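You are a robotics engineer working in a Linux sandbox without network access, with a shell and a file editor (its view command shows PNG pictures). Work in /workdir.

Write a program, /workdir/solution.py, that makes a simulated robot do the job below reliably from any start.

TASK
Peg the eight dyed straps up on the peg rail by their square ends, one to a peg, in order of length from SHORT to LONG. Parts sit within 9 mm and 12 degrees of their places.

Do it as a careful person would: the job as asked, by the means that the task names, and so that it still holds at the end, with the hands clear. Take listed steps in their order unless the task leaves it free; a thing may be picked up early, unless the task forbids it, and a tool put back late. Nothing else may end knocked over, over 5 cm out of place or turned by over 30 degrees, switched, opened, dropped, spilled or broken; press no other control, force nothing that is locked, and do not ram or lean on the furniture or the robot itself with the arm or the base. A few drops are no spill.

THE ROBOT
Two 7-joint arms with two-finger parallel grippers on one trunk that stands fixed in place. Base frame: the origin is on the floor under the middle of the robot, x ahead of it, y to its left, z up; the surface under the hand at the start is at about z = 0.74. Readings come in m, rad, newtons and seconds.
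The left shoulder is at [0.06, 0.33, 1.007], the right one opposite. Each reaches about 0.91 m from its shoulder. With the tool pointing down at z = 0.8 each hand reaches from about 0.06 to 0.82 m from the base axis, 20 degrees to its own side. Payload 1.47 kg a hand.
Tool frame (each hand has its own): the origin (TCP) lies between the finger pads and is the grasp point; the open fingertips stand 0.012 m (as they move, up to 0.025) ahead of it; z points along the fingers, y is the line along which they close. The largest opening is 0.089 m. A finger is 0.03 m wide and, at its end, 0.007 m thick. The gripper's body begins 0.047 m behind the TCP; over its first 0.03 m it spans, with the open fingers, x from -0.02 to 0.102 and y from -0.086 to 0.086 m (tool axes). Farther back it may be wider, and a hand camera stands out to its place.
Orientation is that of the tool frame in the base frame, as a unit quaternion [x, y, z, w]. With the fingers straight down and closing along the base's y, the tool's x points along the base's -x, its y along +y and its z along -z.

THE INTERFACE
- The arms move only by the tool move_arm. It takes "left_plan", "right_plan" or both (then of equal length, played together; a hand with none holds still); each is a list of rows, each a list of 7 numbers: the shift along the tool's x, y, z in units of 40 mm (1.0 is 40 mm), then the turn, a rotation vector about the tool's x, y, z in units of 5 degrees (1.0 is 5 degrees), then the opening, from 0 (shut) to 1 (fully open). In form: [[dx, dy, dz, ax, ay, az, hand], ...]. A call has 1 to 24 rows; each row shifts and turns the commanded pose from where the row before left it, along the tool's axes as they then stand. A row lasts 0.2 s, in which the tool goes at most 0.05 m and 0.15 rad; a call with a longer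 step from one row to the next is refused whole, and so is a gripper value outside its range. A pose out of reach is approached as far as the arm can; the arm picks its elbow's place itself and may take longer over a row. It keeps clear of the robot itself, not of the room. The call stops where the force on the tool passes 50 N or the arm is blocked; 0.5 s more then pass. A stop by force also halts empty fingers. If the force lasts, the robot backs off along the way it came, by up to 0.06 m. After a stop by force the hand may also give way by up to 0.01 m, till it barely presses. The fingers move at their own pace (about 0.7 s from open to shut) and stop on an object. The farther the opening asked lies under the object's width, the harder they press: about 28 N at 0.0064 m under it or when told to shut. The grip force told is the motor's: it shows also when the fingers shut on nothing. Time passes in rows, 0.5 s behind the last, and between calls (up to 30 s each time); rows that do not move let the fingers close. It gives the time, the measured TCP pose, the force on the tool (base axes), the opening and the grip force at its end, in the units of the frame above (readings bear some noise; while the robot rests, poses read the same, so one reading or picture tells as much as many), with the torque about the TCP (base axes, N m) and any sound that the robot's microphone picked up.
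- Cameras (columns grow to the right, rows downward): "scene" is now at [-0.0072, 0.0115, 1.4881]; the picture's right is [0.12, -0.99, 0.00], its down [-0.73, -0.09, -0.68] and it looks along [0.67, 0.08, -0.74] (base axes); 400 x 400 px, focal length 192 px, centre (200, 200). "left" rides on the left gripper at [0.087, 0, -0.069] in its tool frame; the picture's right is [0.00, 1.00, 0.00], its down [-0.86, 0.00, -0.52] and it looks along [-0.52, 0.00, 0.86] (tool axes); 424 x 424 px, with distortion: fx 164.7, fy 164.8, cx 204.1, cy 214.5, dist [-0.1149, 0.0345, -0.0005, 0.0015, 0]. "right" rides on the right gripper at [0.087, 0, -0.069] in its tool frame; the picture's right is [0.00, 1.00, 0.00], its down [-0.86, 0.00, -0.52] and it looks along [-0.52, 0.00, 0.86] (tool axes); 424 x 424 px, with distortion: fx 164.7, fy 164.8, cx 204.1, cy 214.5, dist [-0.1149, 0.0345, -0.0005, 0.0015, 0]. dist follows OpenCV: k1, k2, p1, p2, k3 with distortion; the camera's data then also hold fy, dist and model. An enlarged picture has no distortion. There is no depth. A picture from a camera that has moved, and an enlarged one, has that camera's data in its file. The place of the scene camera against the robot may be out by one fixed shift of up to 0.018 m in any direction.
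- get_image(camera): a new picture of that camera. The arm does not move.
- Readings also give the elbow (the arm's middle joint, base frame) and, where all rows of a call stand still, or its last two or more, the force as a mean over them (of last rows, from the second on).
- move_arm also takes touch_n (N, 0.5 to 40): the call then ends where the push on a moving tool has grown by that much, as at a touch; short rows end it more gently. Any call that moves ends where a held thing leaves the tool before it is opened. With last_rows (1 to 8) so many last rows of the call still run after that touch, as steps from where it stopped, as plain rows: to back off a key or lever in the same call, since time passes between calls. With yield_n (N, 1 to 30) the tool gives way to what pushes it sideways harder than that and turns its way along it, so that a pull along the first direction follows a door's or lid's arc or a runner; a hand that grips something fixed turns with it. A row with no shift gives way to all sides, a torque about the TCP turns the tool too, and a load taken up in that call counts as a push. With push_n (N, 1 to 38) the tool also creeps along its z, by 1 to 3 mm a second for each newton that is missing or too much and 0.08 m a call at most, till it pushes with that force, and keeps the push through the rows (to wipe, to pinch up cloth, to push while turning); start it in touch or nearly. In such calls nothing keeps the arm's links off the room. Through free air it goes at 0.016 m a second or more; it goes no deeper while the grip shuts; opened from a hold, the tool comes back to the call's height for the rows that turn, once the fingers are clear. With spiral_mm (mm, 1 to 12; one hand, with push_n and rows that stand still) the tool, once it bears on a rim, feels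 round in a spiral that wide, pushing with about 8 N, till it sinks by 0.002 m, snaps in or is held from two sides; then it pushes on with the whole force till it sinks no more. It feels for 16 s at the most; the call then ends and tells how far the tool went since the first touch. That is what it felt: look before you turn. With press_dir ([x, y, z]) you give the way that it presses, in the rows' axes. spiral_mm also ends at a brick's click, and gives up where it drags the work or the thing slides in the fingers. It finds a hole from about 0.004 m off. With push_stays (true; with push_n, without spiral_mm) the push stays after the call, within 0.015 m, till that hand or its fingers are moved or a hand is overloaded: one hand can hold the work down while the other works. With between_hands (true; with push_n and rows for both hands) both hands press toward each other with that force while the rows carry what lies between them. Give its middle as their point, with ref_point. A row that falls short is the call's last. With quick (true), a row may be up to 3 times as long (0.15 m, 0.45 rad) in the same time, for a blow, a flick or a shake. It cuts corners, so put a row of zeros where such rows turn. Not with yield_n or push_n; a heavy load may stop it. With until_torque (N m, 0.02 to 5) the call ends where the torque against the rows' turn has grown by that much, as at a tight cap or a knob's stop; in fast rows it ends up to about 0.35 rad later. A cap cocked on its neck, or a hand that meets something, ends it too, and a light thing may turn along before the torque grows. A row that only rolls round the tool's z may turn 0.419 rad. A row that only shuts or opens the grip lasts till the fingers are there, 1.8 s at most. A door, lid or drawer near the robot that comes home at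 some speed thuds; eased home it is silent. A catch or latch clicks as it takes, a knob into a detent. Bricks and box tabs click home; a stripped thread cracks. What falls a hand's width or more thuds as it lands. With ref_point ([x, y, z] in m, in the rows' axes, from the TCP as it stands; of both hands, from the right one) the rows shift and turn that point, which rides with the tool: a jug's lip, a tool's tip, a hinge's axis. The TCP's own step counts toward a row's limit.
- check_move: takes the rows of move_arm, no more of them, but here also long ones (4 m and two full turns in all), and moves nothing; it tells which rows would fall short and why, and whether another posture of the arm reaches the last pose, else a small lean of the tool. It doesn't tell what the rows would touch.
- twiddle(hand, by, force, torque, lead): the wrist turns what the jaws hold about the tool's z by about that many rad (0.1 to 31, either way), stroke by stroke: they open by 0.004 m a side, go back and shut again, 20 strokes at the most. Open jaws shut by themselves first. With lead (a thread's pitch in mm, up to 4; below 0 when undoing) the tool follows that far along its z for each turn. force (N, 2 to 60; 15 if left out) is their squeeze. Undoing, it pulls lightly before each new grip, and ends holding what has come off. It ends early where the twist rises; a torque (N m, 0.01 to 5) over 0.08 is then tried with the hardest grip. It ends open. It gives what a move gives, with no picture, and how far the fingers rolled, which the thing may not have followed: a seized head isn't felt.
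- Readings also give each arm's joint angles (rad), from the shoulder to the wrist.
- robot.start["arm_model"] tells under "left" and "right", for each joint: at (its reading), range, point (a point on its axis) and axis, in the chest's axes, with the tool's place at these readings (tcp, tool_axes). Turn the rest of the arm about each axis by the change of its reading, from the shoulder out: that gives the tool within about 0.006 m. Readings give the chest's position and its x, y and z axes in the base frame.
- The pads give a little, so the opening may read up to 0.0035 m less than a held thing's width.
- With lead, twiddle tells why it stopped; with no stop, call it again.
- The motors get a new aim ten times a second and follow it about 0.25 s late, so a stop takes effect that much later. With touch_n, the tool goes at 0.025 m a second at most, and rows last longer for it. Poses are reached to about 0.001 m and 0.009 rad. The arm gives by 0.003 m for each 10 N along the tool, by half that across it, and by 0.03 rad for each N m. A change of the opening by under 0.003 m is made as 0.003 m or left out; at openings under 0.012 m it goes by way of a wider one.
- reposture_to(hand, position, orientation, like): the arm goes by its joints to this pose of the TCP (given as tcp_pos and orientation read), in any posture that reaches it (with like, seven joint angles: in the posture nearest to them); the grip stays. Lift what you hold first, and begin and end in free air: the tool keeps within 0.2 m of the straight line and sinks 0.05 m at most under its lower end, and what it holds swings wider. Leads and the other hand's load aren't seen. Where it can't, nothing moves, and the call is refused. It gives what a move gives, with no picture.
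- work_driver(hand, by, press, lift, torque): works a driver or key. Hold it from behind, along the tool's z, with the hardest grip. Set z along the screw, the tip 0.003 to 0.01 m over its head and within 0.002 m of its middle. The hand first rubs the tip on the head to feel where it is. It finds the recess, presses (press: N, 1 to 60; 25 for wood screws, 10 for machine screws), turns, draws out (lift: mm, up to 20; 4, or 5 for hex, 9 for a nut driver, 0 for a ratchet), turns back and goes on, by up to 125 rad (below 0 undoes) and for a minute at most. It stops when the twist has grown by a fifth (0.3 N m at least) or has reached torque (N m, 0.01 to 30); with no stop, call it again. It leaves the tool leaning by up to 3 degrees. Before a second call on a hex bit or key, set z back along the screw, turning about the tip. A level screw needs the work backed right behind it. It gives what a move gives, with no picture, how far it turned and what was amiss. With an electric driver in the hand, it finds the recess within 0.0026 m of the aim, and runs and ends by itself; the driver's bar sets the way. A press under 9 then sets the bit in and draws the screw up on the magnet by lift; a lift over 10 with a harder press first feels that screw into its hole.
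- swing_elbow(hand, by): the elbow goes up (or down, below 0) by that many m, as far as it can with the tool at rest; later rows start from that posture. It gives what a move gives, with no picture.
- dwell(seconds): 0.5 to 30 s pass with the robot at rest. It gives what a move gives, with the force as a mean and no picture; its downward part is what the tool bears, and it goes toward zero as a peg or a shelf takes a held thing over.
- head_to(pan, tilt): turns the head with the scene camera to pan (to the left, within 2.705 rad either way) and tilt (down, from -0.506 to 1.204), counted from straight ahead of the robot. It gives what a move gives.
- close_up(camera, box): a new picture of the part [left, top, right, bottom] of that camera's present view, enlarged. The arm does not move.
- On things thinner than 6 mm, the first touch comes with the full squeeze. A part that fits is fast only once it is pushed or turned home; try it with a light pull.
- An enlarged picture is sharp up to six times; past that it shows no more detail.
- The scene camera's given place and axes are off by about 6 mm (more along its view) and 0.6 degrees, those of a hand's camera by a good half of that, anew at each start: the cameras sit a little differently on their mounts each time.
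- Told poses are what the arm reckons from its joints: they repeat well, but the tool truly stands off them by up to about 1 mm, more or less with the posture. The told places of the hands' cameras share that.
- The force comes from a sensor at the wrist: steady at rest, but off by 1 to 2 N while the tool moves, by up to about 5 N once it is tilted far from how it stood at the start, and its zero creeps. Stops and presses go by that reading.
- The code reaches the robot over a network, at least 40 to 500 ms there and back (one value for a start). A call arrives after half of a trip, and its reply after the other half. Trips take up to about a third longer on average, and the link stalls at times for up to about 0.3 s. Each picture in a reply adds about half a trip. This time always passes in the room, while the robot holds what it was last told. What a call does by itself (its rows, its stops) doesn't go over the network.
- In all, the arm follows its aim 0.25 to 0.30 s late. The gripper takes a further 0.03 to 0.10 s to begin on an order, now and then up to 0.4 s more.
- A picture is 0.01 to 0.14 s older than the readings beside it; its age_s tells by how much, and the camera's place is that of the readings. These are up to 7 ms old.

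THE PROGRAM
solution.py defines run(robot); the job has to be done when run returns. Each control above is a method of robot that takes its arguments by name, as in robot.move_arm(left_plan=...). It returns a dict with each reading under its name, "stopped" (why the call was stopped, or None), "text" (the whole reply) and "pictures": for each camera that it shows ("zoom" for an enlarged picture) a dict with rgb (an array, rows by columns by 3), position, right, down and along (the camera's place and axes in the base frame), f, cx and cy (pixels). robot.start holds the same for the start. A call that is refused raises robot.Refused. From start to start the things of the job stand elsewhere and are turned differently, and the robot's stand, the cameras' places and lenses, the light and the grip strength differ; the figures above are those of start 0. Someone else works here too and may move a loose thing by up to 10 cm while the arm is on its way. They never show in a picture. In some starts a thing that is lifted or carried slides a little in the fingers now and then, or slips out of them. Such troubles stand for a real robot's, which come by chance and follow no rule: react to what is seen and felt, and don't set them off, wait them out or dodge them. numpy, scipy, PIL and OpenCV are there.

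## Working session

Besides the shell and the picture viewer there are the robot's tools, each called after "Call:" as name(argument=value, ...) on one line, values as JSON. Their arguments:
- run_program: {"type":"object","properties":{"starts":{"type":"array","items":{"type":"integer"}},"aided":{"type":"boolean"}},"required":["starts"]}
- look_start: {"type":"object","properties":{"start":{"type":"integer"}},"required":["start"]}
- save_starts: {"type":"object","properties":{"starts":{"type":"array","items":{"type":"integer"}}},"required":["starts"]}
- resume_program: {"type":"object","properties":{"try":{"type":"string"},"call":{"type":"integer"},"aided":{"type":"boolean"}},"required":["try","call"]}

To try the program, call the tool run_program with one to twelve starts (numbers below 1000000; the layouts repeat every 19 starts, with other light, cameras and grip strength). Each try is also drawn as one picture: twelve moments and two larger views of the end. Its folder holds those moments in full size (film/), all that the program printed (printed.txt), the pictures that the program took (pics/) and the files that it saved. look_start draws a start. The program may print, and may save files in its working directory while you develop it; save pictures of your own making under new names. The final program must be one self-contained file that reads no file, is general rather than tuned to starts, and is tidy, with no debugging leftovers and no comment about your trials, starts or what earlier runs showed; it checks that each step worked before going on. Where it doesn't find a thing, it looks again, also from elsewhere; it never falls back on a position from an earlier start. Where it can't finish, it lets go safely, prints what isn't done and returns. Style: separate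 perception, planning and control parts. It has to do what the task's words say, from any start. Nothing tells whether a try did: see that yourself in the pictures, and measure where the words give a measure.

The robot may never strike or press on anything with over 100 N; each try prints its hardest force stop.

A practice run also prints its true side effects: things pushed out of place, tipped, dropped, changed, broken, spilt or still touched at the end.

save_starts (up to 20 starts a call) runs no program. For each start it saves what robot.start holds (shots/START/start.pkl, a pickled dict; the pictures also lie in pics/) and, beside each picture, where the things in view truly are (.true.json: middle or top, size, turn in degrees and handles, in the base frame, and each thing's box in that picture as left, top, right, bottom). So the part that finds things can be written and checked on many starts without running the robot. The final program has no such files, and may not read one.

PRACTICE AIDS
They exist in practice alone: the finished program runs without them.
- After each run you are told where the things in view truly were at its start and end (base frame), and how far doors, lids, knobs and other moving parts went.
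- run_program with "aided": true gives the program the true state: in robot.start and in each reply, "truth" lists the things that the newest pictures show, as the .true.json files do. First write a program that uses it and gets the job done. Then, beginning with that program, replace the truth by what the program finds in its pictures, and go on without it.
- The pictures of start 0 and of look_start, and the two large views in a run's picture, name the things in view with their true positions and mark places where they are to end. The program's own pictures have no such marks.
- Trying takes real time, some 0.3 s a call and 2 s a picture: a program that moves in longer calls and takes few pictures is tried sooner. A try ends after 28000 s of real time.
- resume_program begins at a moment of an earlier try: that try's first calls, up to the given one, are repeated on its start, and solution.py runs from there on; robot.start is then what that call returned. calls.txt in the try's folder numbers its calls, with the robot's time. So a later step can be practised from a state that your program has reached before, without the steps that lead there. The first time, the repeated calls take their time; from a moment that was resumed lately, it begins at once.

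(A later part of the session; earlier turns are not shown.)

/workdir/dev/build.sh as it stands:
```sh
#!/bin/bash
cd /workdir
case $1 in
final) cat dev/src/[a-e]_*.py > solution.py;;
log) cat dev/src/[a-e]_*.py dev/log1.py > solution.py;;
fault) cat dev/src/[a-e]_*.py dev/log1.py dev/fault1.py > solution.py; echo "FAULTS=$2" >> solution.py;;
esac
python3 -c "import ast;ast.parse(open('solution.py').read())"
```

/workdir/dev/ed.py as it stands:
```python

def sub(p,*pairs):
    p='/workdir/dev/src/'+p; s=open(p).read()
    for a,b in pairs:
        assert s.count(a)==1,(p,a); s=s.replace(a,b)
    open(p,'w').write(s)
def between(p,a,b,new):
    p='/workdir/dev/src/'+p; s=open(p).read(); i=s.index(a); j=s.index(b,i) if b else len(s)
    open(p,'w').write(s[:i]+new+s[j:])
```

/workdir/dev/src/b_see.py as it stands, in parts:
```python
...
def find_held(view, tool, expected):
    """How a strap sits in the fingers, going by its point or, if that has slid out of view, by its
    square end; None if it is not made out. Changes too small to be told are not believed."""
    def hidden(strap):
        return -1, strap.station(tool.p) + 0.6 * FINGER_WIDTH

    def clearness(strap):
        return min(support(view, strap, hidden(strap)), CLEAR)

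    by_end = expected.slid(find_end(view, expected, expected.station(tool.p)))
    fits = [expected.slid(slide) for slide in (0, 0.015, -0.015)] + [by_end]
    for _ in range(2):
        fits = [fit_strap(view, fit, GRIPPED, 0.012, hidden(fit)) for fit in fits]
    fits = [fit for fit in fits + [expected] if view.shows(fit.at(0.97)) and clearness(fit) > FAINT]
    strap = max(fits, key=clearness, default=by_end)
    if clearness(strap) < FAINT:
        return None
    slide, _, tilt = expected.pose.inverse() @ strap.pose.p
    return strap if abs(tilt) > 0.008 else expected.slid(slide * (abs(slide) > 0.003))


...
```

```bash
cd /workdir/dev; python3 - <<'EOF'
from ed import *
sub('b_see.py',("abs(tilt) > 0.008","abs(tilt) > 0.014"))
EOF
./build.sh final; python3 lint.py; mkdir -p bak/v4; cp src/*.py bak/v4/; cp ../solution.py bak/v4/final_solution.txt; grep -n -E 'open\(|pickle|truth|FAULT|import |print\(' ../solution.py; md5sum ../solution.py
```

```text
unused run 1487
undefined set()
spacing 44 'y\n\n'
1495 lines 'r pegs, from SHORT to LONG.")\n'
7:from dataclasses import dataclass, replace
8:from functools import lru_cache
9:from itertools import islice, product
11:import cv2
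12:import numpy as np
13:from scipy import ndimage
14:from scipy.optimize import least_squares, linear_sum_assignment
15:from scipy.spatial.transform import Rotation
1480:                print(f"Peg {peg + 1}: {setback}; looking again.")
1492:        print(f"Cannot go on: {setback}.")
1494:    print(f"Not done: no strap hangs in pegs {empty}, counted from the left." if empty
0b20b20be42519aa21377b3dafeb8410  ../solution.py
```

Call:
run_program(starts=[437057,456022,475253,494066,513223,551188,570227,589248,608068,627260,684149,703069])

```text
start 437057: the program ran to its end; ended at 529 s after 343 calls; force stops 0; side effects: none; picture: runs/041_start437057/film.png
truly, at the start (base frame, m): black dyed short strap middle [0.577, -0.024, 0.759], turned -97.0 degrees; brown dyed short strap middle [0.604, 0.183, 0.759], turned -97.0 degrees; black dyed short strap middle [0.564, -0.127, 0.759], turned -97.0 degrees; beige dyed short strap middle [0.591, 0.079, 0.759], turned -97.0 degrees; brown dyed short strap middle [0.61, 0.234, 0.759], turned -97.0 degrees; black dyed short strap middle [0.571, -0.075, 0.759], turned -97.0 degrees; red dyed short strap middle [0.597, 0.131, 0.759], turned -97.0 degrees; black dyed short strap middle [0.584, 0.028, 0.759], turned -97.0 degrees; eighth rail peg jaw middle [0.725, -0.16, 1.022], turned to -0.0 degrees (shut 0.0, open 27.0); seventh rail peg jaw middle [0.725, -0.1, 1.022], turned to -0.0 degrees (shut 0.0, open 27.0); second rail peg jaw middle [0.725, 0.2, 1.022], turned to -0.0 degrees (shut 0.0, open 27.0); sixth rail peg jaw middle [0.725, -0.04, 1.022], turned to -0.0 degrees (shut 0.0, open 27.0); first rail peg jaw middle [0.725, 0.26, 1.022], turned to -0.0 degrees (shut 0.0,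 open 27.0); third rail peg jaw middle [0.725, 0.14, 1.022], turned to -0.0 degrees (shut 0.0, open 27.0); fourth rail peg jaw middle [0.725, 0.08, 1.022], turned to -0.0 degrees (shut 0.0, open 27.0); fifth rail peg jaw middle [0.725, 0.02, 1.022], turned to -0.0 degrees (shut 0.0, open 27.0)
truly, at the end (base frame, m): black dyed short strap middle [0.729, 0.26, 0.954], turned -90.0 degrees; brown dyed short strap middle [0.729, 0.2, 0.948], turned -90.0 degrees; black dyed short strap middle [0.729, 0.139, 0.941], turned -90.0 degrees; beige dyed short strap middle [0.729, 0.08, 0.935], turned -90.0 degrees; brown dyed short strap middle [0.729, 0.02, 0.927], turned -90.0 degrees; black dyed short strap middle [0.729, -0.04, 0.919], turned -90.0 degrees; red dyed short strap middle [0.729, -0.1, 0.912], turned -90.0 degrees; black dyed short strap middle [0.729, -0.16, 0.904], turned -90.0 degrees; first rail peg jaw middle [0.725, 0.26, 1.022], turned to 5.1 degrees (shut 0.0, open 27.0); second rail peg jaw middle [0.725, 0.2, 1.022], turned to 4.7 degrees (shut 0.0, open 27.0); eighth rail peg jaw middle [0.725, -0.16, 1.022], turned to 4.7 degrees (shut 0.0, open 27.0)
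truly, parts that move: eighth rail peg jaw turns from 0 (shut) to 27 (open) degrees: -0 at the start, -0 to 17.3 on the way, 4.7 at the end; seventh rail peg jaw turns from 0 (shut) to 27 (open) degrees: -0 at the start, -0 to 20.2 on the way, 5.3 at the end; second rail peg jaw turns from 0 (shut) to 27 (open) degrees: -0 at the start, -0 to 17.9 on the way, 4.7 at the end; sixth rail peg jaw turns from 0 (shut) to 27 (open) degrees: -0 at the start, -0 to 20.4 on the way, 5.3 at the end; first rail peg jaw turns from 0 (shut) to 27 (open) degrees: -0 at the start, -0 to 17.7 on the way, 5.1 at the end; third rail peg jaw turns from 0 (shut) to 27 (open) degrees: -0 at the start, -0 to 20.7 on the way, 5.3 at the end; fourth rail peg jaw turns from 0 (shut) to 27 (open) degrees: -0 at the start, -0 to 17.6 on the way, 4.9 at the end; fifth rail peg jaw turns from 0 (shut) to 27 (open) degrees: -0 at the start, -0 to 20.4 on the way, 5.3 at the end
All straps hang in their pegs, from SHORT to LONG.

start 456022: the program ran to its end; ended at 488 s after 339 calls; force stops 0; side effects: none; picture: runs/041_start456022/film.png
truly, at the start (base frame, m): black dyed short strap middle [0.629, -0.064, 0.759], turned -88.0 degrees; brown dyed short strap middle [0.621, 0.144, 0.759], turned -88.0 degrees; black dyed short strap middle [0.634, -0.168, 0.759], turned -88.0 degrees; beige dyed short strap middle [0.625, 0.04, 0.759], turned -88.0 degrees; brown dyed short strap middle [0.619, 0.196, 0.759], turned -88.0 degrees; black dyed short strap middle [0.631, -0.116, 0.759], turned -88.0 degrees; red dyed short strap middle [0.623, 0.092, 0.759], turned -88.0 degrees; black dyed short strap middle [0.627, -0.012, 0.759], turned -88.0 degrees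; seventh rail peg jaw middle [0.675, -0.15, 1.022], turned to -0.0 degrees (shut 0.0, open 27.0); eighth rail peg jaw middle [0.675, -0.21, 1.022], turned to -0.0 degrees (shut 0.0, open 27.0); sixth rail peg jaw middle [0.675, -0.09, 1.022], turned to -0.0 degrees (shut 0.0, open 27.0); fifth rail peg jaw middle [0.675, -0.03, 1.022], turned to -0.0 degrees (shut 0.0, open 27.0); second rail peg jaw middle [0.675, 0.15, 1.022], turned to -0.0 degrees (shut 0.0, open 27.0); first rail peg jaw middle [0.675, 0.21, 1.022], turned to -0.0 degrees (shut 0.0, open 27.0); third rail peg jaw middle [0.675, 0.09, 1.022], turned to -0.0 degrees (shut 0.0, open 27.0); fourth rail peg jaw middle [0.675, 0.03, 1.022], turned to -0.0 degrees (shut 0.0, open 27.0)
truly, at the end (base frame, m): black dyed short strap middle [0.679, 0.21, 0.958], turned -90.0 degrees; brown dyed short strap middle [0.679, 0.15, 0.951], turned -90.0 degrees; black dyed short strap middle [0.679, 0.09, 0.943], turned -90.0 degrees; beige dyed short strap middle [0.679, 0.03, 0.936], turned -90.0 degrees; brown dyed short strap middle [0.679, -0.029, 0.929], turned -90.0 degrees; black dyed short strap middle [0.679, -0.09, 0.919], turned -90.0 degrees; red dyed short strap middle [0.679, -0.151, 0.912], turned -90.0 degrees; black dyed short strap middle [0.679, -0.21, 0.905], turned -90.0 degrees; first rail peg jaw middle [0.675, 0.21, 1.022], turned to 4.9 degrees (shut 0.0, open 27.0); eighth rail peg jaw middle [0.675, -0.21, 1.022], turned to 4.8 degrees (shut 0.0, open 27.0); second rail peg jaw middle [0.675, 0.15, 1.022], turned to 5.0 degrees (shut 0.0, open 27.0); seventh rail peg jaw middle [0.675, -0.15, 1.022], turned to 4.8 degrees (shut 0.0, open 27.0); third rail peg jaw middle [0.675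, 0.09, 1.023], turned to 6.5 degrees (shut 0.0, open 27.0); sixth rail peg jaw middle [0.675, -0.09, 1.022], turned to 5.1 degrees (shut 0.0, open 27.0)
truly, parts that move: seventh rail peg jaw turns from 0 (shut) to 27 (open) degrees: -0 at the start, -0 to 18 on the way, 4.8 at the end; eighth rail peg jaw turns from 0 (shut) to 27 (open) degrees: -0 at the start, -0 to 17.7 on the way, 4.8 at the end; sixth rail peg jaw turns from 0 (shut) to 27 (open) degrees: -0 at the start, -0 to 19.5 on the way, 5.1 at the end; fifth rail peg jaw turns from 0 (shut) to 27 (open) degrees: -0 at the start, -0 to 18 on the way, 5.1 at the end; second rail peg jaw turns from 0 (shut) to 27 (open) degrees: -0 at the start, -0 to 19.6 on the way, 5 at the end; first rail peg jaw turns from 0 (shut) to 27 (open) degrees: -0 at the start, -0 to 18.4 on the way, 4.9 at the end; third rail peg jaw turns from 0 (shut) to 27 (open) degrees: -0 at the start, -0 to 16.7 on the way, 6.5 at the end; fourth rail peg jaw turns from 0 (shut) to 27 (open) degrees: -0 at the start, -0 to 19.6 on the way, 5.1 at the end
All straps hang in their pegs, from SHORT to LONG.

start 475253: the program ran to its end; ended at 549 s after 344 calls; force stops 0; side effects: none; picture: runs/041_start475253/film.png
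truly, at the start (base frame, m): black dyed short strap middle [0.431, -0.03, 0.759], turned -101.0 degrees; brown dyed short strap middle [0.471, 0.174, 0.759], turned -101.0 degrees; black dyed short strap middle [0.41, -0.132, 0.759], turned -101.0 degrees; beige dyed short strap middle [0.451, 0.072, 0.759], turned -101.0 degrees; brown dyed short strap middle [0.481, 0.225, 0.759], turned -101.0 degrees; black dyed short strap middle [0.42, -0.081, 0.759], turned -101.0 degrees; red dyed short strap middle [0.461, 0.123, 0.759], turned -101.0 degrees; black dyed short strap middle [0.441, 0.021, 0.759], turned -101.0 degrees; seventh rail peg jaw middle [0.625, -0.1, 1.022], turned to -0.0 degrees (shut 0.0, open 27.0); eighth rail peg jaw middle [0.625, -0.16, 1.022], turned to -0.0 degrees (shut 0.0, open 27.0); sixth rail peg jaw middle [0.625, -0.04, 1.022], turned to -0.0 degrees (shut 0.0, open 27.0); fifth rail peg jaw middle [0.625, 0.02, 1.022], turned to -0.0 degrees (shut 0.0, open 27.0); second rail peg jaw middle [0.625, 0.2, 1.022], turned to -0.0 degrees (shut 0.0, open 27.0); first rail peg jaw middle [0.625, 0.26, 1.022], turned to -0.0 degrees (shut 0.0, open 27.0); third rail peg jaw middle [0.625, 0.14, 1.022], turned to -0.0 degrees (shut 0.0, open 27.0); fourth rail peg jaw middle [0.625, 0.08, 1.022], turned to -0.0 degrees (shut 0.0, open 27.0)
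truly, at the end (base frame, m): black dyed short strap middle [0.629, 0.259, 0.958], turned -90.0 degrees; brown dyed short strap middle [0.629, 0.199, 0.95], turned -90.0 degrees; black dyed short strap middle [0.629, 0.14, 0.942], turned -90.0 degrees; beige dyed short strap middle [0.629, 0.08, 0.936], turned -90.0 degrees; brown dyed short strap middle [0.629, 0.019, 0.928], turned -90.0 degrees; black dyed short strap middle [0.629, -0.039, 0.92], turned -90.0 degrees; red dyed short strap middle [0.629, -0.1, 0.913], turned -90.0 degrees; black dyed short strap middle [0.629, -0.159, 0.902], turned -90.0 degrees; first rail peg jaw middle [0.625, 0.26, 1.022], turned to 5.2 degrees (shut 0.0, open 27.0); second rail peg jaw middle [0.625, 0.2, 1.022], turned to 4.7 degrees (shut 0.0, open 27.0); eighth rail peg jaw middle [0.625, -0.16, 1.022], turned to 5.4 degrees (shut 0.0, open 27.0); third rail peg jaw middle [0.625, 0.14, 1.022], turned to 5.1 degrees (shut 0.0, open 27.0); seventh rail peg jaw middle [0.625, -0.1, 1.022], turned to 5.2 degrees (shut 0.0, open 27.0); fourth rail peg jaw middle [0.625, 0.08, 1.022], turned to 4.7 degrees (shut 0.0, open 27.0); sixth rail peg jaw middle [0.625, -0.04, 1.022], turned to 5.0 degrees (shut 0.0, open 27.0); fifth rail peg jaw middle [0.625, 0.02, 1.022], turned to 4.7 degrees (shut 0.0, open 27.0)
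truly, parts that move: seventh rail peg jaw turns from 0 (shut) to 27 (open) degrees: -0 at the start, -0 to 19.9 on the way, 5.2 at the end; eighth rail peg jaw turns from 0 (shut) to 27 (open) degrees: -0 at the start, -0 to 22.2 on the way, 5.4 at the end; sixth rail peg jaw turns from 0 (shut) to 27 (open) degrees: -0 at the start, -0 to 19.6 on the way, 5 at the end; fifth rail peg jaw turns from 0 (shut) to 27 (open) degrees: -0 at the start, -0 to 16.1 on the way, 4.7 at the end; second rail peg jaw turns from 0 (shut) to 27 (open) degrees: -0 at the start, -0 to 18 on the way, 4.7 at the end; first rail peg jaw turns from 0 (shut) to 27 (open) degrees: -0 at the start, -0 to 21.3 on the way, 5.2 at the end; third rail peg jaw turns from 0 (shut) to 27 (open) degrees: -0 at the start, -0 to 19.9 on the way, 5.1 at the end; fourth rail peg jaw turns from 0 (shut) to 27 (open) degrees: -0 at the start, -0 to 16.8 on the way, 4.7 at the end
All straps hang in their pegs, from SHORT to LONG.

start 494066: the program ran to its end; ended at 439 s after 341 calls; force stops 0; side effects: none; picture: runs/041_start494066/film.png
truly, at the start (base frame, m): black dyed short strap middle [0.523, -0.028, 0.759], turned -86.0 degrees; brown dyed short strap middle [0.506, 0.179, 0.759], turned -86.0 degrees; black dyed short strap middle [0.531, -0.132, 0.759], turned -86.0 degrees; beige dyed short strap middle [0.514, 0.075, 0.759], turned -86.0 degrees; brown dyed short strap middle [0.502, 0.231, 0.759], turned -86.0 degrees; black dyed short strap middle [0.527, -0.08, 0.759], turned -86.0 degrees; red dyed short strap middle [0.51, 0.127, 0.759], turned -86.0 degrees; black dyed short strap middle [0.519, 0.023, 0.759], turned -86.0 degrees; eighth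 rail peg jaw middle [0.675, -0.16, 1.022], turned to -0.0 degrees (shut 0.0, open 27.0); seventh rail peg jaw middle [0.675, -0.1, 1.022], turned to -0.0 degrees (shut 0.0, open 27.0); sixth rail peg jaw middle [0.675, -0.04, 1.022], turned to -0.0 degrees (shut 0.0, open 27.0); second rail peg jaw middle [0.675, 0.2, 1.022], turned to -0.0 degrees (shut 0.0, open 27.0); third rail peg jaw middle [0.675, 0.14, 1.022], turned to -0.0 degrees (shut 0.0, open 27.0); first rail peg jaw middle [0.675, 0.26, 1.022], turned to -0.0 degrees (shut 0.0, open 27.0); fourth rail peg jaw middle [0.675, 0.08, 1.022], turned to -0.0 degrees (shut 0.0, open 27.0); fifth rail peg jaw middle [0.675, 0.02, 1.022], turned to -0.0 degrees (shut 0.0, open 27.0)
truly, at the end (base frame, m): black dyed short strap middle [0.679, 0.26, 0.957], turned -90.0 degrees; brown dyed short strap middle [0.679, 0.2, 0.95], turned -90.0 degrees; black dyed short strap middle [0.679, 0.14, 0.942], turned -90.0 degrees; beige dyed short strap middle [0.679, 0.08, 0.934], turned -90.0 degrees; brown dyed short strap middle [0.679, 0.021, 0.927], turned -90.0 degrees; black dyed short strap middle [0.679, -0.039, 0.919], turned -90.0 degrees; red dyed short strap middle [0.679, -0.1, 0.911], turned -90.0 degrees; black dyed short strap middle [0.679, -0.159, 0.904], turned -90.0 degrees; first rail peg jaw middle [0.675, 0.26, 1.022], turned to 5.2 degrees (shut 0.0, open 27.0); second rail peg jaw middle [0.675, 0.2, 1.022], turned to 4.9 degrees (shut 0.0, open 27.0); eighth rail peg jaw middle [0.675, -0.16, 1.022], turned to 5.3 degrees (shut 0.0, open 27.0); third rail peg jaw middle [0.675, 0.14, 1.022], turned to 4.8 degrees (shut 0.0, open 27.0); seventh rail peg jaw middle [0.675, -0.1, 1.022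], turned to 5.2 degrees (shut 0.0, open 27.0); fourth rail peg jaw middle [0.675, 0.08, 1.022], turned to 4.7 degrees (shut 0.0, open 27.0)
truly, parts that move: eighth rail peg jaw turns from 0 (shut) to 27 (open) degrees: -0 at the start, -0 to 21.6 on the way, 5.3 at the end; seventh rail peg jaw turns from 0 (shut) to 27 (open) degrees: -0 at the start, -0 to 20.5 on the way, 5.2 at the end; sixth rail peg jaw turns from 0 (shut) to 27 (open) degrees: -0 at the start, -0 to 16.9 on the way, 4.8 at the end; second rail peg jaw turns from 0 (shut) to 27 (open) degrees: -0 at the start, -0 to 18.5 on the way, 4.9 at the end; third rail peg jaw turns from 0 (shut) to 27 (open) degrees: -0 at the start, -0 to 18.5 on the way, 4.8 at the end; first rail peg jaw turns from 0 (shut) to 27 (open) degrees: -0 at the start, -0 to 21.1 on the way, 5.2 at the end; fourth rail peg jaw turns from 0 (shut) to 27 (open) degrees: -0 at the start, -0 to 16.9 on the way, 4.7 at the end; fifth rail peg jaw turns from 0 (shut) to 27 (open) degrees: -0 at the start, -0 to 19.2 on the way, 5.4 at the end
All straps hang in their pegs, from SHORT to LONG.

start 513223: the program ran to its end; ended at 494 s after 342 calls; force stops 0; side effects: none; picture: runs/041_start513223/film.png
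truly, at the start (base frame, m): black dyed short strap middle [0.609, -0.082, 0.759], turned -96.0 degrees; brown dyed short strap middle [0.631, 0.124, 0.759], turned -96.0 degrees; black dyed short strap middle [0.597, -0.186, 0.759], turned -96.0 degrees; beige dyed short strap middle [0.62, 0.021, 0.759], turned -96.0 degrees; brown dyed short strap middle [0.637, 0.176, 0.759], turned -96.0 degrees; black dyed short strap middle [0.603, -0.134, 0.759], turned -96.0 degrees; red dyed short strap middle [0.626, 0.073, 0.759], turned -96.0 degrees; black dyed short strap middle [0.614, -0.031, 0.759], turned -96.0 degrees; seventh rail peg jaw middle [0.775, -0.15, 1.022], turned to -0.0 degrees (shut 0.0, open 27.0); sixth rail peg jaw middle [0.775, -0.09, 1.022], turned to -0.0 degrees (shut 0.0, open 27.0); eighth rail peg jaw middle [0.775, -0.21, 1.022], turned to -0.0 degrees (shut 0.0, open 27.0); fifth rail peg jaw middle [0.775, -0.03, 1.022], turned to -0.0 degrees (shut 0.0, open 27.0); first rail peg jaw middle [0.775, 0.21, 1.022], turned to -0.0 degrees (shut 0.0, open 27.0); second rail peg jaw middle [0.775, 0.15, 1.022], turned to -0.0 degrees (shut 0.0, open 27.0)
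truly, at the end (base frame, m): black dyed short strap middle [0.779, 0.21, 0.956], turned -90.0 degrees; brown dyed short strap middle [0.779, 0.149, 0.948], turned -90.0 degrees; black dyed short strap middle [0.779, 0.09, 0.94], turned -90.0 degrees; beige dyed short strap middle [0.779, 0.03, 0.934], turned -90.0 degrees; brown dyed short strap middle [0.779, -0.03, 0.926], turned -90.0 degrees; black dyed short strap middle [0.779, -0.091, 0.918], turned -90.0 degrees; red dyed short strap middle [0.779, -0.15, 0.912], turned -90.0 degrees; black dyed short strap middle [0.779, -0.21, 0.902], turned -90.0 degrees
truly, parts that move: seventh rail peg jaw turns from 0 (shut) to 27 (open) degrees: -0 at the start, -0 to 20 on the way, 5.1 at the end; sixth rail peg jaw turns from 0 (shut) to 27 (open) degrees: -0 at the start, -0 to 20.1 on the way, 5.3 at the end; eighth rail peg jaw turns from 0 (shut) to 27 (open) degrees: -0 at the start, -0 to 17.8 on the way, 4.9 at the end; fifth rail peg jaw turns from 0 (shut) to 27 (open) degrees: -0 at the start, -0 to 19.6 on the way, 5.2 at the end; first rail peg jaw turns from 0 (shut) to 27 (open) degrees: -0 at the start, -0 to 20.2 on the way, 5.2 at the end; second rail peg jaw turns from 0 (shut) to 27 (open) degrees: -0 at the start, -0 to 18.3 on the way, 4.9 at the end; third rail peg jaw turns from 0 (shut) to 27 (open) degrees: -0 at the start, -0 to 18.1 on the way, 4.8 at the end; fourth rail peg jaw turns from 0 (shut) to 27 (open) degrees: -0 at the start, -0 to 17.8 on the way, 4.9 at the end
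All straps hang in their pegs, from SHORT to LONG.

start 551188: the program ran to its end; ended at 450 s after 346 calls; force stops 0; side effects: none; picture: runs/041_start551188/film.png
truly, at the start (base frame, m): black dyed short strap middle [0.597, -0.08, 0.759], turned -74.0 degrees; brown dyed short strap middle [0.54, 0.12, 0.759], turned -74.0 degrees; black dyed short strap middle [0.626, -0.18, 0.759], turned -74.0 degrees; beige dyed short strap middle [0.568, 0.02, 0.759], turned -74.0 degrees; brown dyed short strap middle [0.526, 0.17, 0.759], turned -74.0 degrees; black dyed short strap middle [0.611, -0.13, 0.759], turned -74.0 degrees; red dyed short strap middle [0.554, 0.07, 0.759], turned -74.0 degrees; black dyed short strap middle [0.583, -0.03, 0.759], turned -74.0 degrees; seventh rail peg jaw middle [0.675, -0.15, 1.022], turned to -0.0 degrees (shut 0.0, open 27.0); sixth rail peg jaw middle [0.675, -0.09, 1.022], turned to -0.0 degrees (shut 0.0, open 27.0); third rail peg jaw middle [0.675, 0.09, 1.022], turned to -0.0 degrees (shut 0.0, open 27.0); second rail peg jaw middle [0.675, 0.15, 1.022], turned to -0.0 degrees (shut 0.0, open 27.0); eighth rail peg jaw middle [0.675, -0.21, 1.022], turned to -0.0 degrees (shut 0.0, open 27.0); fifth rail peg jaw middle [0.675, -0.03, 1.022], turned to -0.0 degrees (shut 0.0, open 27.0); fourth rail peg jaw middle [0.675, 0.03, 1.022], turned to -0.0 degrees (shut 0.0, open 27.0); first rail peg jaw middle [0.675, 0.21, 1.022], turned to -0.0 degrees (shut 0.0, open 27.0)
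truly, at the end (base frame, m): black dyed short strap middle [0.679, 0.209, 0.956], turned -90.0 degrees; brown dyed short strap middle [0.679, 0.15, 0.949], turned -90.0 degrees; black dyed short strap middle [0.679, 0.09, 0.942], turned -90.0 degrees; beige dyed short strap middle [0.679, 0.03, 0.934], turned -90.0 degrees; brown dyed short strap middle [0.679, -0.03, 0.927], turned -90.0 degrees; black dyed short strap middle [0.679, -0.09, 0.921], turned -90.0 degrees; red dyed short strap middle [0.679, -0.15, 0.912], turned -90.0 degrees; black dyed short strap middle [0.679, -0.21, 0.906], turned -90.0 degrees; first rail peg jaw middle [0.675, 0.21, 1.022], turned to 4.9 degrees (shut 0.0, open 27.0); eighth rail peg jaw middle [0.675, -0.21, 1.022], turned to 4.9 degrees (shut 0.0, open 27.0); second rail peg jaw middle [0.675, 0.15, 1.022], turned to 5.5 degrees (shut 0.0, open 27.0); seventh rail peg jaw middle [0.675, -0.15, 1.022], turned to 4.9 degrees (shut 0.0, open 27.0); third rail peg jaw middle [0.675, 0.09, 1.022], turned to 5.0 degrees (shut 0.0, open 27.0); sixth rail peg jaw middle [0.675, -0.09, 1.022], turned to 5.5 degrees (shut 0.0, open 27.0)
truly, parts that move: seventh rail peg jaw turns from 0 (shut) to 27 (open) degrees: -0 at the start, -0 to 18.2 on the way, 4.9 at the end; sixth rail peg jaw turns from 0 (shut) to 27 (open) degrees: -0 at the start, -0 to 22 on the way, 5.5 at the end; third rail peg jaw turns from 0 (shut) to 27 (open) degrees: -0 at the start, -0 to 18.9 on the way, 5 at the end; second rail peg jaw turns from 0 (shut) to 27 (open) degrees: -0 at the start, -0 to 22.2 on the way, 5.5 at the end; eighth rail peg jaw turns from 0 (shut) to 27 (open) degrees: -0 at the start, -0 to 19 on the way, 4.9 at the end;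 fifth rail peg jaw turns from 0 (shut) to 27 (open) degrees: -0 at the start, -0 to 16 on the way, 4.7 at the end; fourth rail peg jaw turns from 0 (shut) to 27 (open) degrees: -0 at the start, -0 to 20.8 on the way, 5.5 at the end; first rail peg jaw turns from 0 (shut) to 27 (open) degrees: -0 at the start, -0 to 19.1 on the way, 4.9 at the end
All straps hang in their pegs, from SHORT to LONG.

start 570227: the program ran to its end; ended at 413 s after 349 calls; force stops 0; side effects: none; picture: runs/041_start570227/film.png
truly, at the start (base frame, m): black dyed short strap middle [0.358, -0.125, 0.759], turned -95.0 degrees; brown dyed short strap middle [0.378, 0.083, 0.759], turned -95.0 degrees; black dyed short strap middle [0.348, -0.228, 0.759], turned -95.0 degrees; beige dyed short strap middle [0.368, -0.021, 0.759], turned -95.0 degrees; brown dyed short strap middle [0.382, 0.134, 0.759], turned -95.0 degrees; black dyed short strap middle [0.353, -0.176, 0.759], turned -95.0 degrees; red dyed short strap middle [0.373, 0.031, 0.759], turned -95.0 degrees; black dyed short strap middle [0.363, -0.073, 0.759], turned -95.0 degrees; second rail peg jaw middle [0.575, 0.1, 1.022], turned to -0.0 degrees (shut 0.0, open 27.0); third rail peg jaw middle [0.575, 0.04, 1.022], turned to -0.0 degrees (shut 0.0, open 27.0); first rail peg jaw middle [0.575, 0.16, 1.022], turned to -0.0 degrees (shut 0.0, open 27.0); fourth rail peg jaw middle [0.575, -0.02, 1.022], turned to -0.0 degrees (shut 0.0, open 27.0); seventh rail peg jaw middle [0.575, -0.2, 1.022], turned to -0.0 degrees (shut 0.0, open 27.0); sixth rail peg jaw middle [0.575, -0.14, 1.022], turned to -0.0 degrees (shut 0.0, open 27.0); eighth rail peg jaw middle [0.575, -0.26,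 1.022], turned to -0.0 degrees (shut 0.0, open 27.0); fifth rail peg jaw middle [0.575, -0.08, 1.022], turned to -0.0 degrees (shut 0.0, open 27.0)
truly, at the end (base frame, m): black dyed short strap middle [0.579, 0.161, 0.956], turned -90.0 degrees; brown dyed short strap middle [0.579, 0.1, 0.948], turned -90.0 degrees; black dyed short strap middle [0.579, 0.04, 0.94], turned -90.0 degrees; beige dyed short strap middle [0.579, -0.02, 0.933], turned -90.0 degrees; brown dyed short strap middle [0.579, -0.08, 0.929], turned -90.0 degrees; black dyed short strap middle [0.579, -0.14, 0.92], turned -90.0 degrees; red dyed short strap middle [0.579, -0.2, 0.913], turned -90.0 degrees; black dyed short strap middle [0.579, -0.26, 0.906], turned -90.0 degrees; eighth rail peg jaw middle [0.574, -0.26, 1.022], turned to 5.4 degrees (shut 0.0, open 27.0); seventh rail peg jaw middle [0.575, -0.2, 1.022], turned to 4.8 degrees (shut 0.0, open 27.0); first rail peg jaw middle [0.575, 0.16, 1.022], turned to 5.2 degrees (shut 0.0, open 27.0); sixth rail peg jaw middle [0.575, -0.14, 1.022], turned to 4.8 degrees (shut 0.0, open 27.0); second rail peg jaw middle [0.575, 0.1, 1.022], turned to 5.2 degrees (shut 0.0, open 27.0); fifth rail peg jaw middle [0.575, -0.08, 1.022], turned to 5.0 degrees (shut 0.0, open 27.0); third rail peg jaw middle [0.575, 0.04, 1.022], turned to 5.3 degrees (shut 0.0, open 27.0); fourth rail peg jaw middle [0.575, -0.02, 1.022], turned to 5.3 degrees (shut 0.0, open 27.0)
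truly, parts that move: second rail peg jaw turns from 0 (shut) to 27 (open) degrees: -0 at the start, -0 to 20.4 on the way, 5.2 at the end; third rail peg jaw turns from 0 (shut) to 27 (open) degrees: -0 at the start, -0 to 19.7 on the way, 5.3 at the end; first rail peg jaw turns from 0 (shut) to 27 (open) degrees: -0 at the start, -0 to 20.7 on the way, 5.2 at the end; fourth rail peg jaw turns from 0 (shut) to 27 (open) degrees: -0 at the start, -0 to 19.7 on the way, 5.3 at the end; seventh rail peg jaw turns from 0 (shut) to 27 (open) degrees: -0 at the start, -0 to 17.9 on the way, 4.8 at the end; sixth rail peg jaw turns from 0 (shut) to 27 (open) degrees: -0 at the start, -0 to 17.5 on the way, 4.8 at the end; eighth rail peg jaw turns from 0 (shut) to 27 (open) degrees: -0 at the start, -0 to 21.4 on the way, 5.4 at the end; fifth rail peg jaw turns from 0 (shut) to 27 (open) degrees: -0 at the start, -0 to 18.7 on the way, 5 at the end
All straps hang in their pegs, from SHORT to LONG.

start 589248: the program ran to its end; ended at 543 s after 353 calls; force stops 0; side effects: none; picture: runs/041_start589248/film.png
truly, at the start (base frame, m): black dyed short strap middle [0.53, -0.182, 0.759], turned -79.0 degrees; brown dyed short strap middle [0.491, 0.023, 0.759], turned -79.0 degrees; black dyed short strap middle [0.55, -0.284, 0.759], turned -79.0 degrees; beige dyed short strap middle [0.511, -0.08, 0.759], turned -79.0 degrees; brown dyed short strap middle [0.481, 0.074, 0.759], turned -79.0 degrees; black dyed short strap middle [0.54, -0.233, 0.759], turned -79.0 degrees; red dyed short strap middle [0.501, -0.029, 0.759], turned -79.0 degrees; black dyed short strap middle [0.52, -0.131, 0.759], turned -79.0 degrees; second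 rail peg jaw middle [0.675, 0.05, 1.022], turned to -0.0 degrees (shut 0.0, open 27.0); third rail peg jaw middle [0.675, -0.01, 1.022], turned to -0.0 degrees (shut 0.0, open 27.0); first rail peg jaw middle [0.675, 0.11, 1.022], turned to -0.0 degrees (shut 0.0, open 27.0); fourth rail peg jaw middle [0.675, -0.07, 1.022], turned to -0.0 degrees (shut 0.0, open 27.0); fifth rail peg jaw middle [0.675, -0.13, 1.022], turned to -0.0 degrees (shut 0.0, open 27.0); sixth rail peg jaw middle [0.675, -0.19, 1.022], turned to -0.0 degrees (shut 0.0, open 27.0); seventh rail peg jaw middle [0.675, -0.25, 1.022], turned to -0.0 degrees (shut 0.0, open 27.0); eighth rail peg jaw middle [0.675, -0.31, 1.022], turned to -0.0 degrees (shut 0.0, open 27.0)
truly, at the end (base frame, m): black dyed short strap middle [0.679, 0.11, 0.956], turned -90.0 degrees; brown dyed short strap middle [0.679, 0.049, 0.95], turned -90.0 degrees; black dyed short strap middle [0.679, -0.01, 0.94], turned -90.0 degrees; beige dyed short strap middle [0.679, -0.071, 0.934], turned -90.0 degrees; brown dyed short strap middle [0.679, -0.131, 0.927], turned -90.0 degrees; black dyed short strap middle [0.679, -0.191, 0.916], turned -90.0 degrees; red dyed short strap middle [0.679, -0.251, 0.912], turned -90.0 degrees; black dyed short strap middle [0.679, -0.31, 0.903], turned -90.0 degrees; eighth rail peg jaw middle [0.674, -0.31, 1.022], turned to 5.0 degrees (shut 0.0, open 27.0); seventh rail peg jaw middle [0.674, -0.25, 1.022], turned to 5.2 degrees (shut 0.0, open 27.0); sixth rail peg jaw middle [0.675, -0.19, 1.022], turned to 5.1 degrees (shut 0.0, open 27.0); fifth rail peg jaw middle [0.675, -0.13, 1.022], turned to 5.1 degrees (shut 0.0, open 27.0); first rail peg jaw middle [0.675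, 0.11, 1.022], turned to 5.2 degrees (shut 0.0, open 27.0); fourth rail peg jaw middle [0.675, -0.07, 1.022], turned to 4.8 degrees (shut 0.0, open 27.0)
truly, parts that move: second rail peg jaw turns from 0 (shut) to 27 (open) degrees: -0 at the start, -0 to 18 on the way, 4.9 at the end; third rail peg jaw turns from 0 (shut) to 27 (open) degrees: -0 at the start, -0 to 18.1 on the way, 4.7 at the end; first rail peg jaw turns from 0 (shut) to 27 (open) degrees: -0 at the start, -0 to 20.5 on the way, 5.2 at the end; fourth rail peg jaw turns from 0 (shut) to 27 (open) degrees: -0 at the start, -0 to 18.1 on the way, 4.8 at the end; fifth rail peg jaw turns from 0 (shut) to 27 (open) degrees: -0 at the start, -0 to 20.5 on the way, 5.1 at the end; sixth rail peg jaw turns from 0 (shut) to 27 (open) degrees: -0 at the start, -0 to 20.4 on the way, 5.1 at the end; seventh rail peg jaw turns from 0 (shut) to 27 (open) degrees: -0 at the start, -0 to 21.1 on the way, 5.2 at the end; eighth rail peg jaw turns from 0 (shut) to 27 (open) degrees: -0 at the start, -0 to 15.1 on the way, 5 at the end
Peg 6: the strap is not seen in its peg; looking again.
All straps hang in their pegs, from SHORT to LONG.

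start 608068: the program ran to its end; ended at 724 s after 384 calls; force stops 0; side effects: none; picture: runs/041_start608068/film.png
truly, at the start (base frame, m): black dyed short strap middle [0.586, -0.022, 0.759], turned -97.0 degrees; brown dyed short strap middle [0.611, 0.184, 0.759], turned -97.0 degrees; black dyed short strap middle [0.574, -0.126, 0.759], turned -97.0 degrees; beige dyed short strap middle [0.598, 0.081, 0.759], turned -97.0 degrees; brown dyed short strap middle [0.617, 0.236, 0.759], turned -97.0 degrees; black dyed short strap middle [0.58, -0.074, 0.759], turned -97.0 degrees; red dyed short strap middle [0.604, 0.133, 0.759], turned -97.0 degrees; black dyed short strap middle [0.592, 0.029, 0.759], turned -97.0 degrees; third rail peg jaw middle [0.775, 0.14, 1.022], turned to -0.0 degrees (shut 0.0, open 27.0); second rail peg jaw middle [0.775, 0.2, 1.022], turned to -0.0 degrees (shut 0.0, open 27.0); fourth rail peg jaw middle [0.775, 0.08, 1.022], turned to -0.0 degrees (shut 0.0, open 27.0); first rail peg jaw middle [0.775, 0.26, 1.022], turned to -0.0 degrees (shut 0.0, open 27.0)
truly, at the end (base frame, m): black dyed short strap middle [0.779, 0.26, 0.956], turned -90.0 degrees; brown dyed short strap middle [0.779, 0.199, 0.949], turned -90.0 degrees; black dyed short strap middle [0.779, 0.14, 0.939], turned -90.0 degrees; beige dyed short strap middle [0.783, 0.005, 0.749], turned -91.0 degrees; brown dyed short strap middle [0.779, 0.019, 0.927], turned -90.0 degrees; black dyed short strap middle [0.779, -0.041, 0.921], turned -90.0 degrees; red dyed short strap middle [0.779, -0.101, 0.914], turned -90.0 degrees; black dyed short strap middle [0.779, -0.161, 0.905], turned -90.0 degrees
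truly, parts that move: third rail peg jaw turns from 0 (shut) to 27 (open) degrees: -0 at the start, -0 to 18.2 on the way, 5 at the end; second rail peg jaw turns from 0 (shut) to 27 (open) degrees: -0 at the start, -0 to 16.3 on the way, 4.8 at the end; fourth rail peg jaw turns from 0 (shut) to 27 (open) degrees: -0 at the start, -0 to -0 on the way, -0 at the end; first rail peg jaw turns from 0 (shut) to 27 (open) degrees: -0 at the start, -0 to 14.9 on the way, 5.1 at the end; fifth rail peg jaw turns from 0 (shut) to 27 (open) degrees: -0 at the start, -0 to 17.7 on the way, 4.9 at the end; sixth rail peg jaw turns from 0 (shut) to 27 (open) degrees: -0 at the start, -0 to 17 on the way, 4.8 at the end; seventh rail peg jaw turns from 0 (shut) to 27 (open) degrees: -0 at the start, -0 to 17.1 on the way, 4.8 at the end; eighth rail peg jaw turns from 0 (shut) to 27 (open) degrees: -0 at the start, -0 to 19.3 on the way, 5.1 at the end
Peg 4: the left arm was stopped: stopped (right hand): the held thing left the tool; the commanded pose is now the measured one; looking again.
Not done: no strap hangs in pegs [4], counted from the left.

start 627260: the program ran to its end; ended at 573 s after 388 calls; force stops 0; side effects: none; picture: runs/041_start627260/film.png
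truly, at the start (base frame, m): black dyed short strap middle [0.622, -0.02, 0.759], turned -92.0 degrees; brown dyed short strap middle [0.628, 0.188, 0.759], turned -92.0 degrees; black dyed short strap middle [0.619, -0.124, 0.759], turned -92.0 degrees; beige dyed short strap middle [0.625, 0.084, 0.759], turned -92.0 degrees; brown dyed short strap middle [0.63, 0.24, 0.759], turned -92.0 degrees; black dyed short strap middle [0.62, -0.072, 0.759], turned -92.0 degrees; red dyed short strap middle [0.626, 0.136, 0.759], turned -92.0 degrees; black dyed short strap middle [0.623, 0.032, 0.759], turned -92.0 degrees; seventh rail peg jaw middle [0.725, -0.1, 1.022], turned to -0.0 degrees (shut 0.0, open 27.0); eighth rail peg jaw middle [0.725, -0.16, 1.022], turned to -0.0 degrees (shut 0.0, open 27.0); third rail peg jaw middle [0.725, 0.14, 1.022], turned to -0.0 degrees (shut 0.0, open 27.0); second rail peg jaw middle [0.725, 0.2, 1.022], turned to -0.0 degrees (shut 0.0, open 27.0); sixth rail peg jaw middle [0.725, -0.04, 1.022], turned to -0.0 degrees (shut 0.0, open 27.0); fourth rail peg jaw middle [0.725, 0.08, 1.022], turned to -0.0 degrees (shut 0.0, open 27.0); first rail peg jaw middle [0.725, 0.26, 1.022], turned to -0.0 degrees (shut 0.0, open 27.0); fifth rail peg jaw middle [0.725, 0.02, 1.022], turned to -0.0 degrees (shut 0.0, open 27.0)
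truly, at the end (base frame, m): black dyed short strap middle [0.729, 0.259, 0.962], turned -90.0 degrees; brown dyed short strap middle [0.729, 0.2, 0.949], turned -90.0 degrees; black dyed short strap middle [0.729, 0.139, 0.941], turned -90.0 degrees; beige dyed short strap middle [0.729, 0.079, 0.934], turned -90.0 degrees; brown dyed short strap middle [0.729, 0.022, 0.925], turned -90.0 degrees; black dyed short strap middle [0.729, -0.039, 0.918], turned -90.0 degrees; red dyed short strap middle [0.729, -0.099, 0.909], turned -90.0 degrees; black dyed short strap middle [0.729, -0.16, 0.901], turned -90.0 degrees; first rail peg jaw middle [0.725, 0.26, 1.022], turned to 5.2 degrees (shut 0.0, open 27.0); second rail peg jaw middle [0.725, 0.2, 1.022], turned to 5.2 degrees (shut 0.0, open 27.0); eighth rail peg jaw middle [0.725, -0.16, 1.022], turned to 5.2 degrees (shut 0.0, open 27.0)
truly, parts that move: seventh rail peg jaw turns from 0 (shut) to 27 (open) degrees: -0 at the start, -0 to 20 on the way, 5.1 at the end; eighth rail peg jaw turns from 0 (shut) to 27 (open) degrees: -0 at the start, -0 to 20.1 on the way, 5.2 at the end; third rail peg jaw turns from 0 (shut) to 27 (open) degrees: -0 at the start, -0 to 20.4 on the way, 5.3 at the end; second rail peg jaw turns from 0 (shut) to 27 (open) degrees: -0 at the start, -0 to 20.3 on the way, 5.2 at the end; sixth rail peg jaw turns from 0 (shut) to 27 (open) degrees: -0 at the start, -0 to 19.4 on the way, 5.1 at the end; fourth rail peg jaw turns from 0 (shut) to 27 (open) degrees: -0 at the start, -0 to 19 on the way, 5.1 at the end; first rail peg jaw turns from 0 (shut) to 27 (open) degrees: -0 at the start, -0 to 18.4 on the way, 5.2 at the end; fifth rail peg jaw turns from 0 (shut) to 27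 (open) degrees: -0 at the start, -0 to 19.7 on the way, 5.1 at the end
Peg 6: the left arm was stopped: stopped (left hand): the held thing left the tool; the commanded pose is now the measured one; looking again.
All straps hang in their pegs, from SHORT to LONG.

start 684149: the program ran to its end; ended at 469 s after 341 calls; force stops 0; side effects: none; picture: runs/041_start684149/film.png
truly, at the start (base frame, m): black dyed short strap middle [0.482, -0.072, 0.759], turned -89.0 degrees; brown dyed short strap middle [0.478, 0.136, 0.759], turned -89.0 degrees; black dyed short strap middle [0.484, -0.176, 0.759], turned -89.0 degrees; beige dyed short strap middle [0.48, 0.032, 0.759], turned -89.0 degrees; brown dyed short strap middle [0.477, 0.188, 0.759], turned -89.0 degrees; black dyed short strap middle [0.483, -0.124, 0.759], turned -89.0 degrees; red dyed short strap middle [0.479, 0.084, 0.759], turned -89.0 degrees; black dyed short strap middle [0.481, -0.02, 0.759], turned -89.0 degrees; seventh rail peg jaw middle [0.625, -0.15, 1.022], turned to -0.0 degrees (shut 0.0, open 27.0); eighth rail peg jaw middle [0.625, -0.21, 1.022], turned to -0.0 degrees (shut 0.0, open 27.0); sixth rail peg jaw middle [0.625, -0.09, 1.022], turned to -0.0 degrees (shut 0.0, open 27.0); second rail peg jaw middle [0.625, 0.15, 1.022], turned to -0.0 degrees (shut 0.0, open 27.0); fifth rail peg jaw middle [0.625, -0.03, 1.022], turned to -0.0 degrees (shut 0.0, open 27.0); first rail peg jaw middle [0.625, 0.21, 1.022], turned to -0.0 degrees (shut 0.0, open 27.0); third rail peg jaw middle [0.625, 0.09, 1.022], turned to -0.0 degrees (shut 0.0, open 27.0); fourth rail peg jaw middle [0.625, 0.03, 1.022], turned to -0.0 degrees (shut 0.0,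 open 27.0)
truly, at the end (base frame, m): black dyed short strap middle [0.629, 0.21, 0.957], turned -90.0 degrees; brown dyed short strap middle [0.629, 0.149, 0.95], turned -90.0 degrees; black dyed short strap middle [0.629, 0.091, 0.942], turned -90.0 degrees; beige dyed short strap middle [0.629, 0.031, 0.934], turned -90.0 degrees; brown dyed short strap middle [0.629, -0.03, 0.927], turned -90.0 degrees; black dyed short strap middle [0.629, -0.091, 0.917], turned -90.0 degrees; red dyed short strap middle [0.629, -0.151, 0.912], turned -90.0 degrees; black dyed short strap middle [0.629, -0.211, 0.904], turned -90.0 degrees; first rail peg jaw middle [0.625, 0.21, 1.022], turned to 5.1 degrees (shut 0.0, open 27.0); eighth rail peg jaw middle [0.625, -0.21, 1.022], turned to 5.1 degrees (shut 0.0, open 27.0); second rail peg jaw middle [0.625, 0.15, 1.022], turned to 5.1 degrees (shut 0.0, open 27.0); seventh rail peg jaw middle [0.625, -0.15, 1.022], turned to 5.3 degrees (shut 0.0, open 27.0); third rail peg jaw middle [0.625, 0.09, 1.022], turned to 5.2 degrees (shut 0.0, open 27.0); sixth rail peg jaw middle [0.625, -0.09, 1.022], turned to 4.7 degrees (shut 0.0, open 27.0); fourth rail peg jaw middle [0.625, 0.03, 1.022], turned to 5.3 degrees (shut 0.0, open 27.0); fifth rail peg jaw middle [0.625, -0.03, 1.022], turned to 4.9 degrees (shut 0.0, open 27.0)
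truly, parts that move: seventh rail peg jaw turns from 0 (shut) to 27 (open) degrees: -0 at the start, -0 to 21.8 on the way, 5.3 at the end; eighth rail peg jaw turns from 0 (shut) to 27 (open) degrees: -0 at the start, -0 to 19.9 on the way, 5.1 at the end; sixth rail peg jaw turns from 0 (shut) to 27 (open) degrees: -0 at the start, -0 to 16.8 on the way, 4.7 at the end; second rail peg jaw turns from 0 (shut) to 27 (open) degrees: -0 at the start, -0 to 20.5 on the way, 5.1 at the end; fifth rail peg jaw turns from 0 (shut) to 27 (open) degrees: -0 at the start, -0 to 16.3 on the way, 4.9 at the end; first rail peg jaw turns from 0 (shut) to 27 (open) degrees: -0 at the start, -0 to 20.8 on the way, 5.1 at the end; third rail peg jaw turns from 0 (shut) to 27 (open) degrees: -0 at the start, -0 to 21.1 on the way, 5.2 at the end; fourth rail peg jaw turns from 0 (shut) to 27 (open) degrees: -0 at the start, -0 to 20.4 on the way, 5.3 at the end
All straps hang in their pegs, from SHORT to LONG.

start 703069: the program ran to its end; ended at 441 s after 344 calls; force stops 0; side effects: none; picture: runs/041_start703069/film.png
truly, at the start (base frame, m): black dyed short strap middle [0.507, -0.03, 0.759], turned -87.0 degrees; brown dyed short strap middle [0.497, 0.178, 0.759], turned -87.0 degrees; black dyed short strap middle [0.511, -0.134, 0.759], turned -87.0 degrees; beige dyed short strap middle [0.502, 0.074, 0.759], turned -87.0 degrees; brown dyed short strap middle [0.495, 0.23, 0.759], turned -87.0 degrees; black dyed short strap middle [0.509, -0.082, 0.759], turned -87.0 degrees; red dyed short strap middle [0.5, 0.126, 0.759], turned -87.0 degrees; black dyed short strap middle [0.504, 0.022, 0.759], turned -87.0 degrees; seventh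 rail peg jaw middle [0.675, -0.1, 1.022], turned to -0.0 degrees (shut 0.0, open 27.0); eighth rail peg jaw middle [0.675, -0.16, 1.022], turned to -0.0 degrees (shut 0.0, open 27.0); sixth rail peg jaw middle [0.675, -0.04, 1.022], turned to -0.0 degrees (shut 0.0, open 27.0); fifth rail peg jaw middle [0.675, 0.02, 1.022], turned to -0.0 degrees (shut 0.0, open 27.0); second rail peg jaw middle [0.675, 0.2, 1.022], turned to -0.0 degrees (shut 0.0, open 27.0); third rail peg jaw middle [0.675, 0.14, 1.022], turned to -0.0 degrees (shut 0.0, open 27.0); first rail peg jaw middle [0.675, 0.26, 1.022], turned to -0.0 degrees (shut 0.0, open 27.0); fourth rail peg jaw middle [0.675, 0.08, 1.022], turned to -0.0 degrees (shut 0.0, open 27.0)
truly, at the end (base frame, m): black dyed short strap middle [0.679, 0.259, 0.957], turned -90.0 degrees; brown dyed short strap middle [0.679, 0.199, 0.949], turned -90.0 degrees; black dyed short strap middle [0.679, 0.139, 0.94], turned -90.0 degrees; beige dyed short strap middle [0.679, 0.08, 0.934], turned -90.0 degrees; brown dyed short strap middle [0.679, 0.019, 0.927], turned -90.0 degrees; black dyed short strap middle [0.679, -0.04, 0.919], turned -90.0 degrees; red dyed short strap middle [0.679, -0.1, 0.912], turned -90.0 degrees; black dyed short strap middle [0.679, -0.161, 0.904], turned -90.0 degrees; first rail peg jaw middle [0.675, 0.26, 1.022], turned to 5.4 degrees (shut 0.0, open 27.0); second rail peg jaw middle [0.675, 0.2, 1.022], turned to 4.7 degrees (shut 0.0, open 27.0); eighth rail peg jaw middle [0.675, -0.16, 1.022], turned to 5.0 degrees (shut 0.0, open 27.0); third rail peg jaw middle [0.675, 0.14, 1.022], turned to 4.8 degrees (shut 0.0, open 27.0); seventh rail peg jaw middle [0.675, -0.1, 1.022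], turned to 5.2 degrees (shut 0.0, open 27.0); fourth rail peg jaw middle [0.675, 0.08, 1.022], turned to 5.1 degrees (shut 0.0, open 27.0)
truly, parts that move: seventh rail peg jaw turns from 0 (shut) to 27 (open) degrees: -0 at the start, -0 to 20.4 on the way, 5.2 at the end; eighth rail peg jaw turns from 0 (shut) to 27 (open) degrees: -0 at the start, -0 to 18.6 on the way, 5 at the end; sixth rail peg jaw turns from 0 (shut) to 27 (open) degrees: -0 at the start, -0 to 20.3 on the way, 5.2 at the end; fifth rail peg jaw turns from 0 (shut) to 27 (open) degrees: -0 at the start, -0 to 17.1 on the way, 4.8 at the end; second rail peg jaw turns from 0 (shut) to 27 (open) degrees: -0 at the start, -0 to 17.8 on the way, 4.7 at the end; third rail peg jaw turns from 0 (shut) to 27 (open) degrees: -0 at the start, -0 to 16.7 on the way, 4.8 at the end; first rail peg jaw turns from 0 (shut) to 27 (open) degrees: -0 at the start, -0 to 21.6 on the way, 5.4 at the end; fourth rail peg jaw turns from 0 (shut) to 27 (open) degrees: -0 at the start, -0 to 20 on the way, 5.1 at the end
All straps hang in their pegs, from SHORT to LONG.
```

```bash
cd /workdir; d=runs/041_start608068; ls $d $d/film; ls $d/pics | grep png | tail -42 | tr '\n' ' '; echo; tail -32 $d/calls.txt | awk '{printf "%s:%s:%s ",$1,$2,$4}'
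```

```text
runs/041_start608068:
calls.txt
film
film.png
pics
printed.txt
solution.py

runs/041_start608068/film:
00_0s.png
01_22s.png
02_59s.png
03_84s.png
04_120s.png
05_153s.png
06_216s.png
07_269s.png
08_404s.png
09_499s.png
10_653s.png
11_724s.png
228_zoom.png 234_zoom.png 235_zoom.png 236_zoom.png 237_zoom.png 245_zoom.png 257_zoom.png 262_zoom.png 276_zoom.png 279_zoom.png 286_zoom.png 296_zoom.png 302_zoom.png 316_zoom.png 319_zoom.png 326_zoom.png 337_zoom.png 342_zoom.png 356_zoom.png 359_zoom.png 366_zoom.png 378_zoom.png 383_zoom.png 397_zoom.png 400_zoom.png 407_zoom.png 408_zoom.png 409_zoom.png 410_zoom.png 412_zoom.png 413_zoom.png 414_zoom.png 415_zoom.png 416_zoom.png 420_zoom.png 421_zoom.png 422_zoom.png 423_zoom.png 428_zoom.png 429_zoom.png 430_zoom.png 431_zoom.png 
353:634.1:close_up 354:637.1:reposture_to 355:639.0:reposture_to 356:640.9:reposture_to 357:642.5:reposture_to 358:644.6:reposture_to 359:646.8:reposture_to 360:647.2:close_up 361:648.1:close_up 362:648.8:close_up 363:652.9:close_up 364:653.6:close_up 365:654.2:close_up 366:654.9:close_up 367:655.5:close_up 368:656.2:close_up 369:686.9:reposture_to 370:688.6:reposture_to 371:689.0:close_up 372:689.7:close_up 373:690.4:close_up 374:691.0:close_up 375:704.3:reposture_to 376:706.0:reposture_to 377:707.8:reposture_to 378:709.5:reposture_to 379:710.0:close_up 380:710.8:close_up 381:711.4:close_up 382:712.1:close_up 383:722.5:reposture_to 384:724.2:reposture_to 
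```

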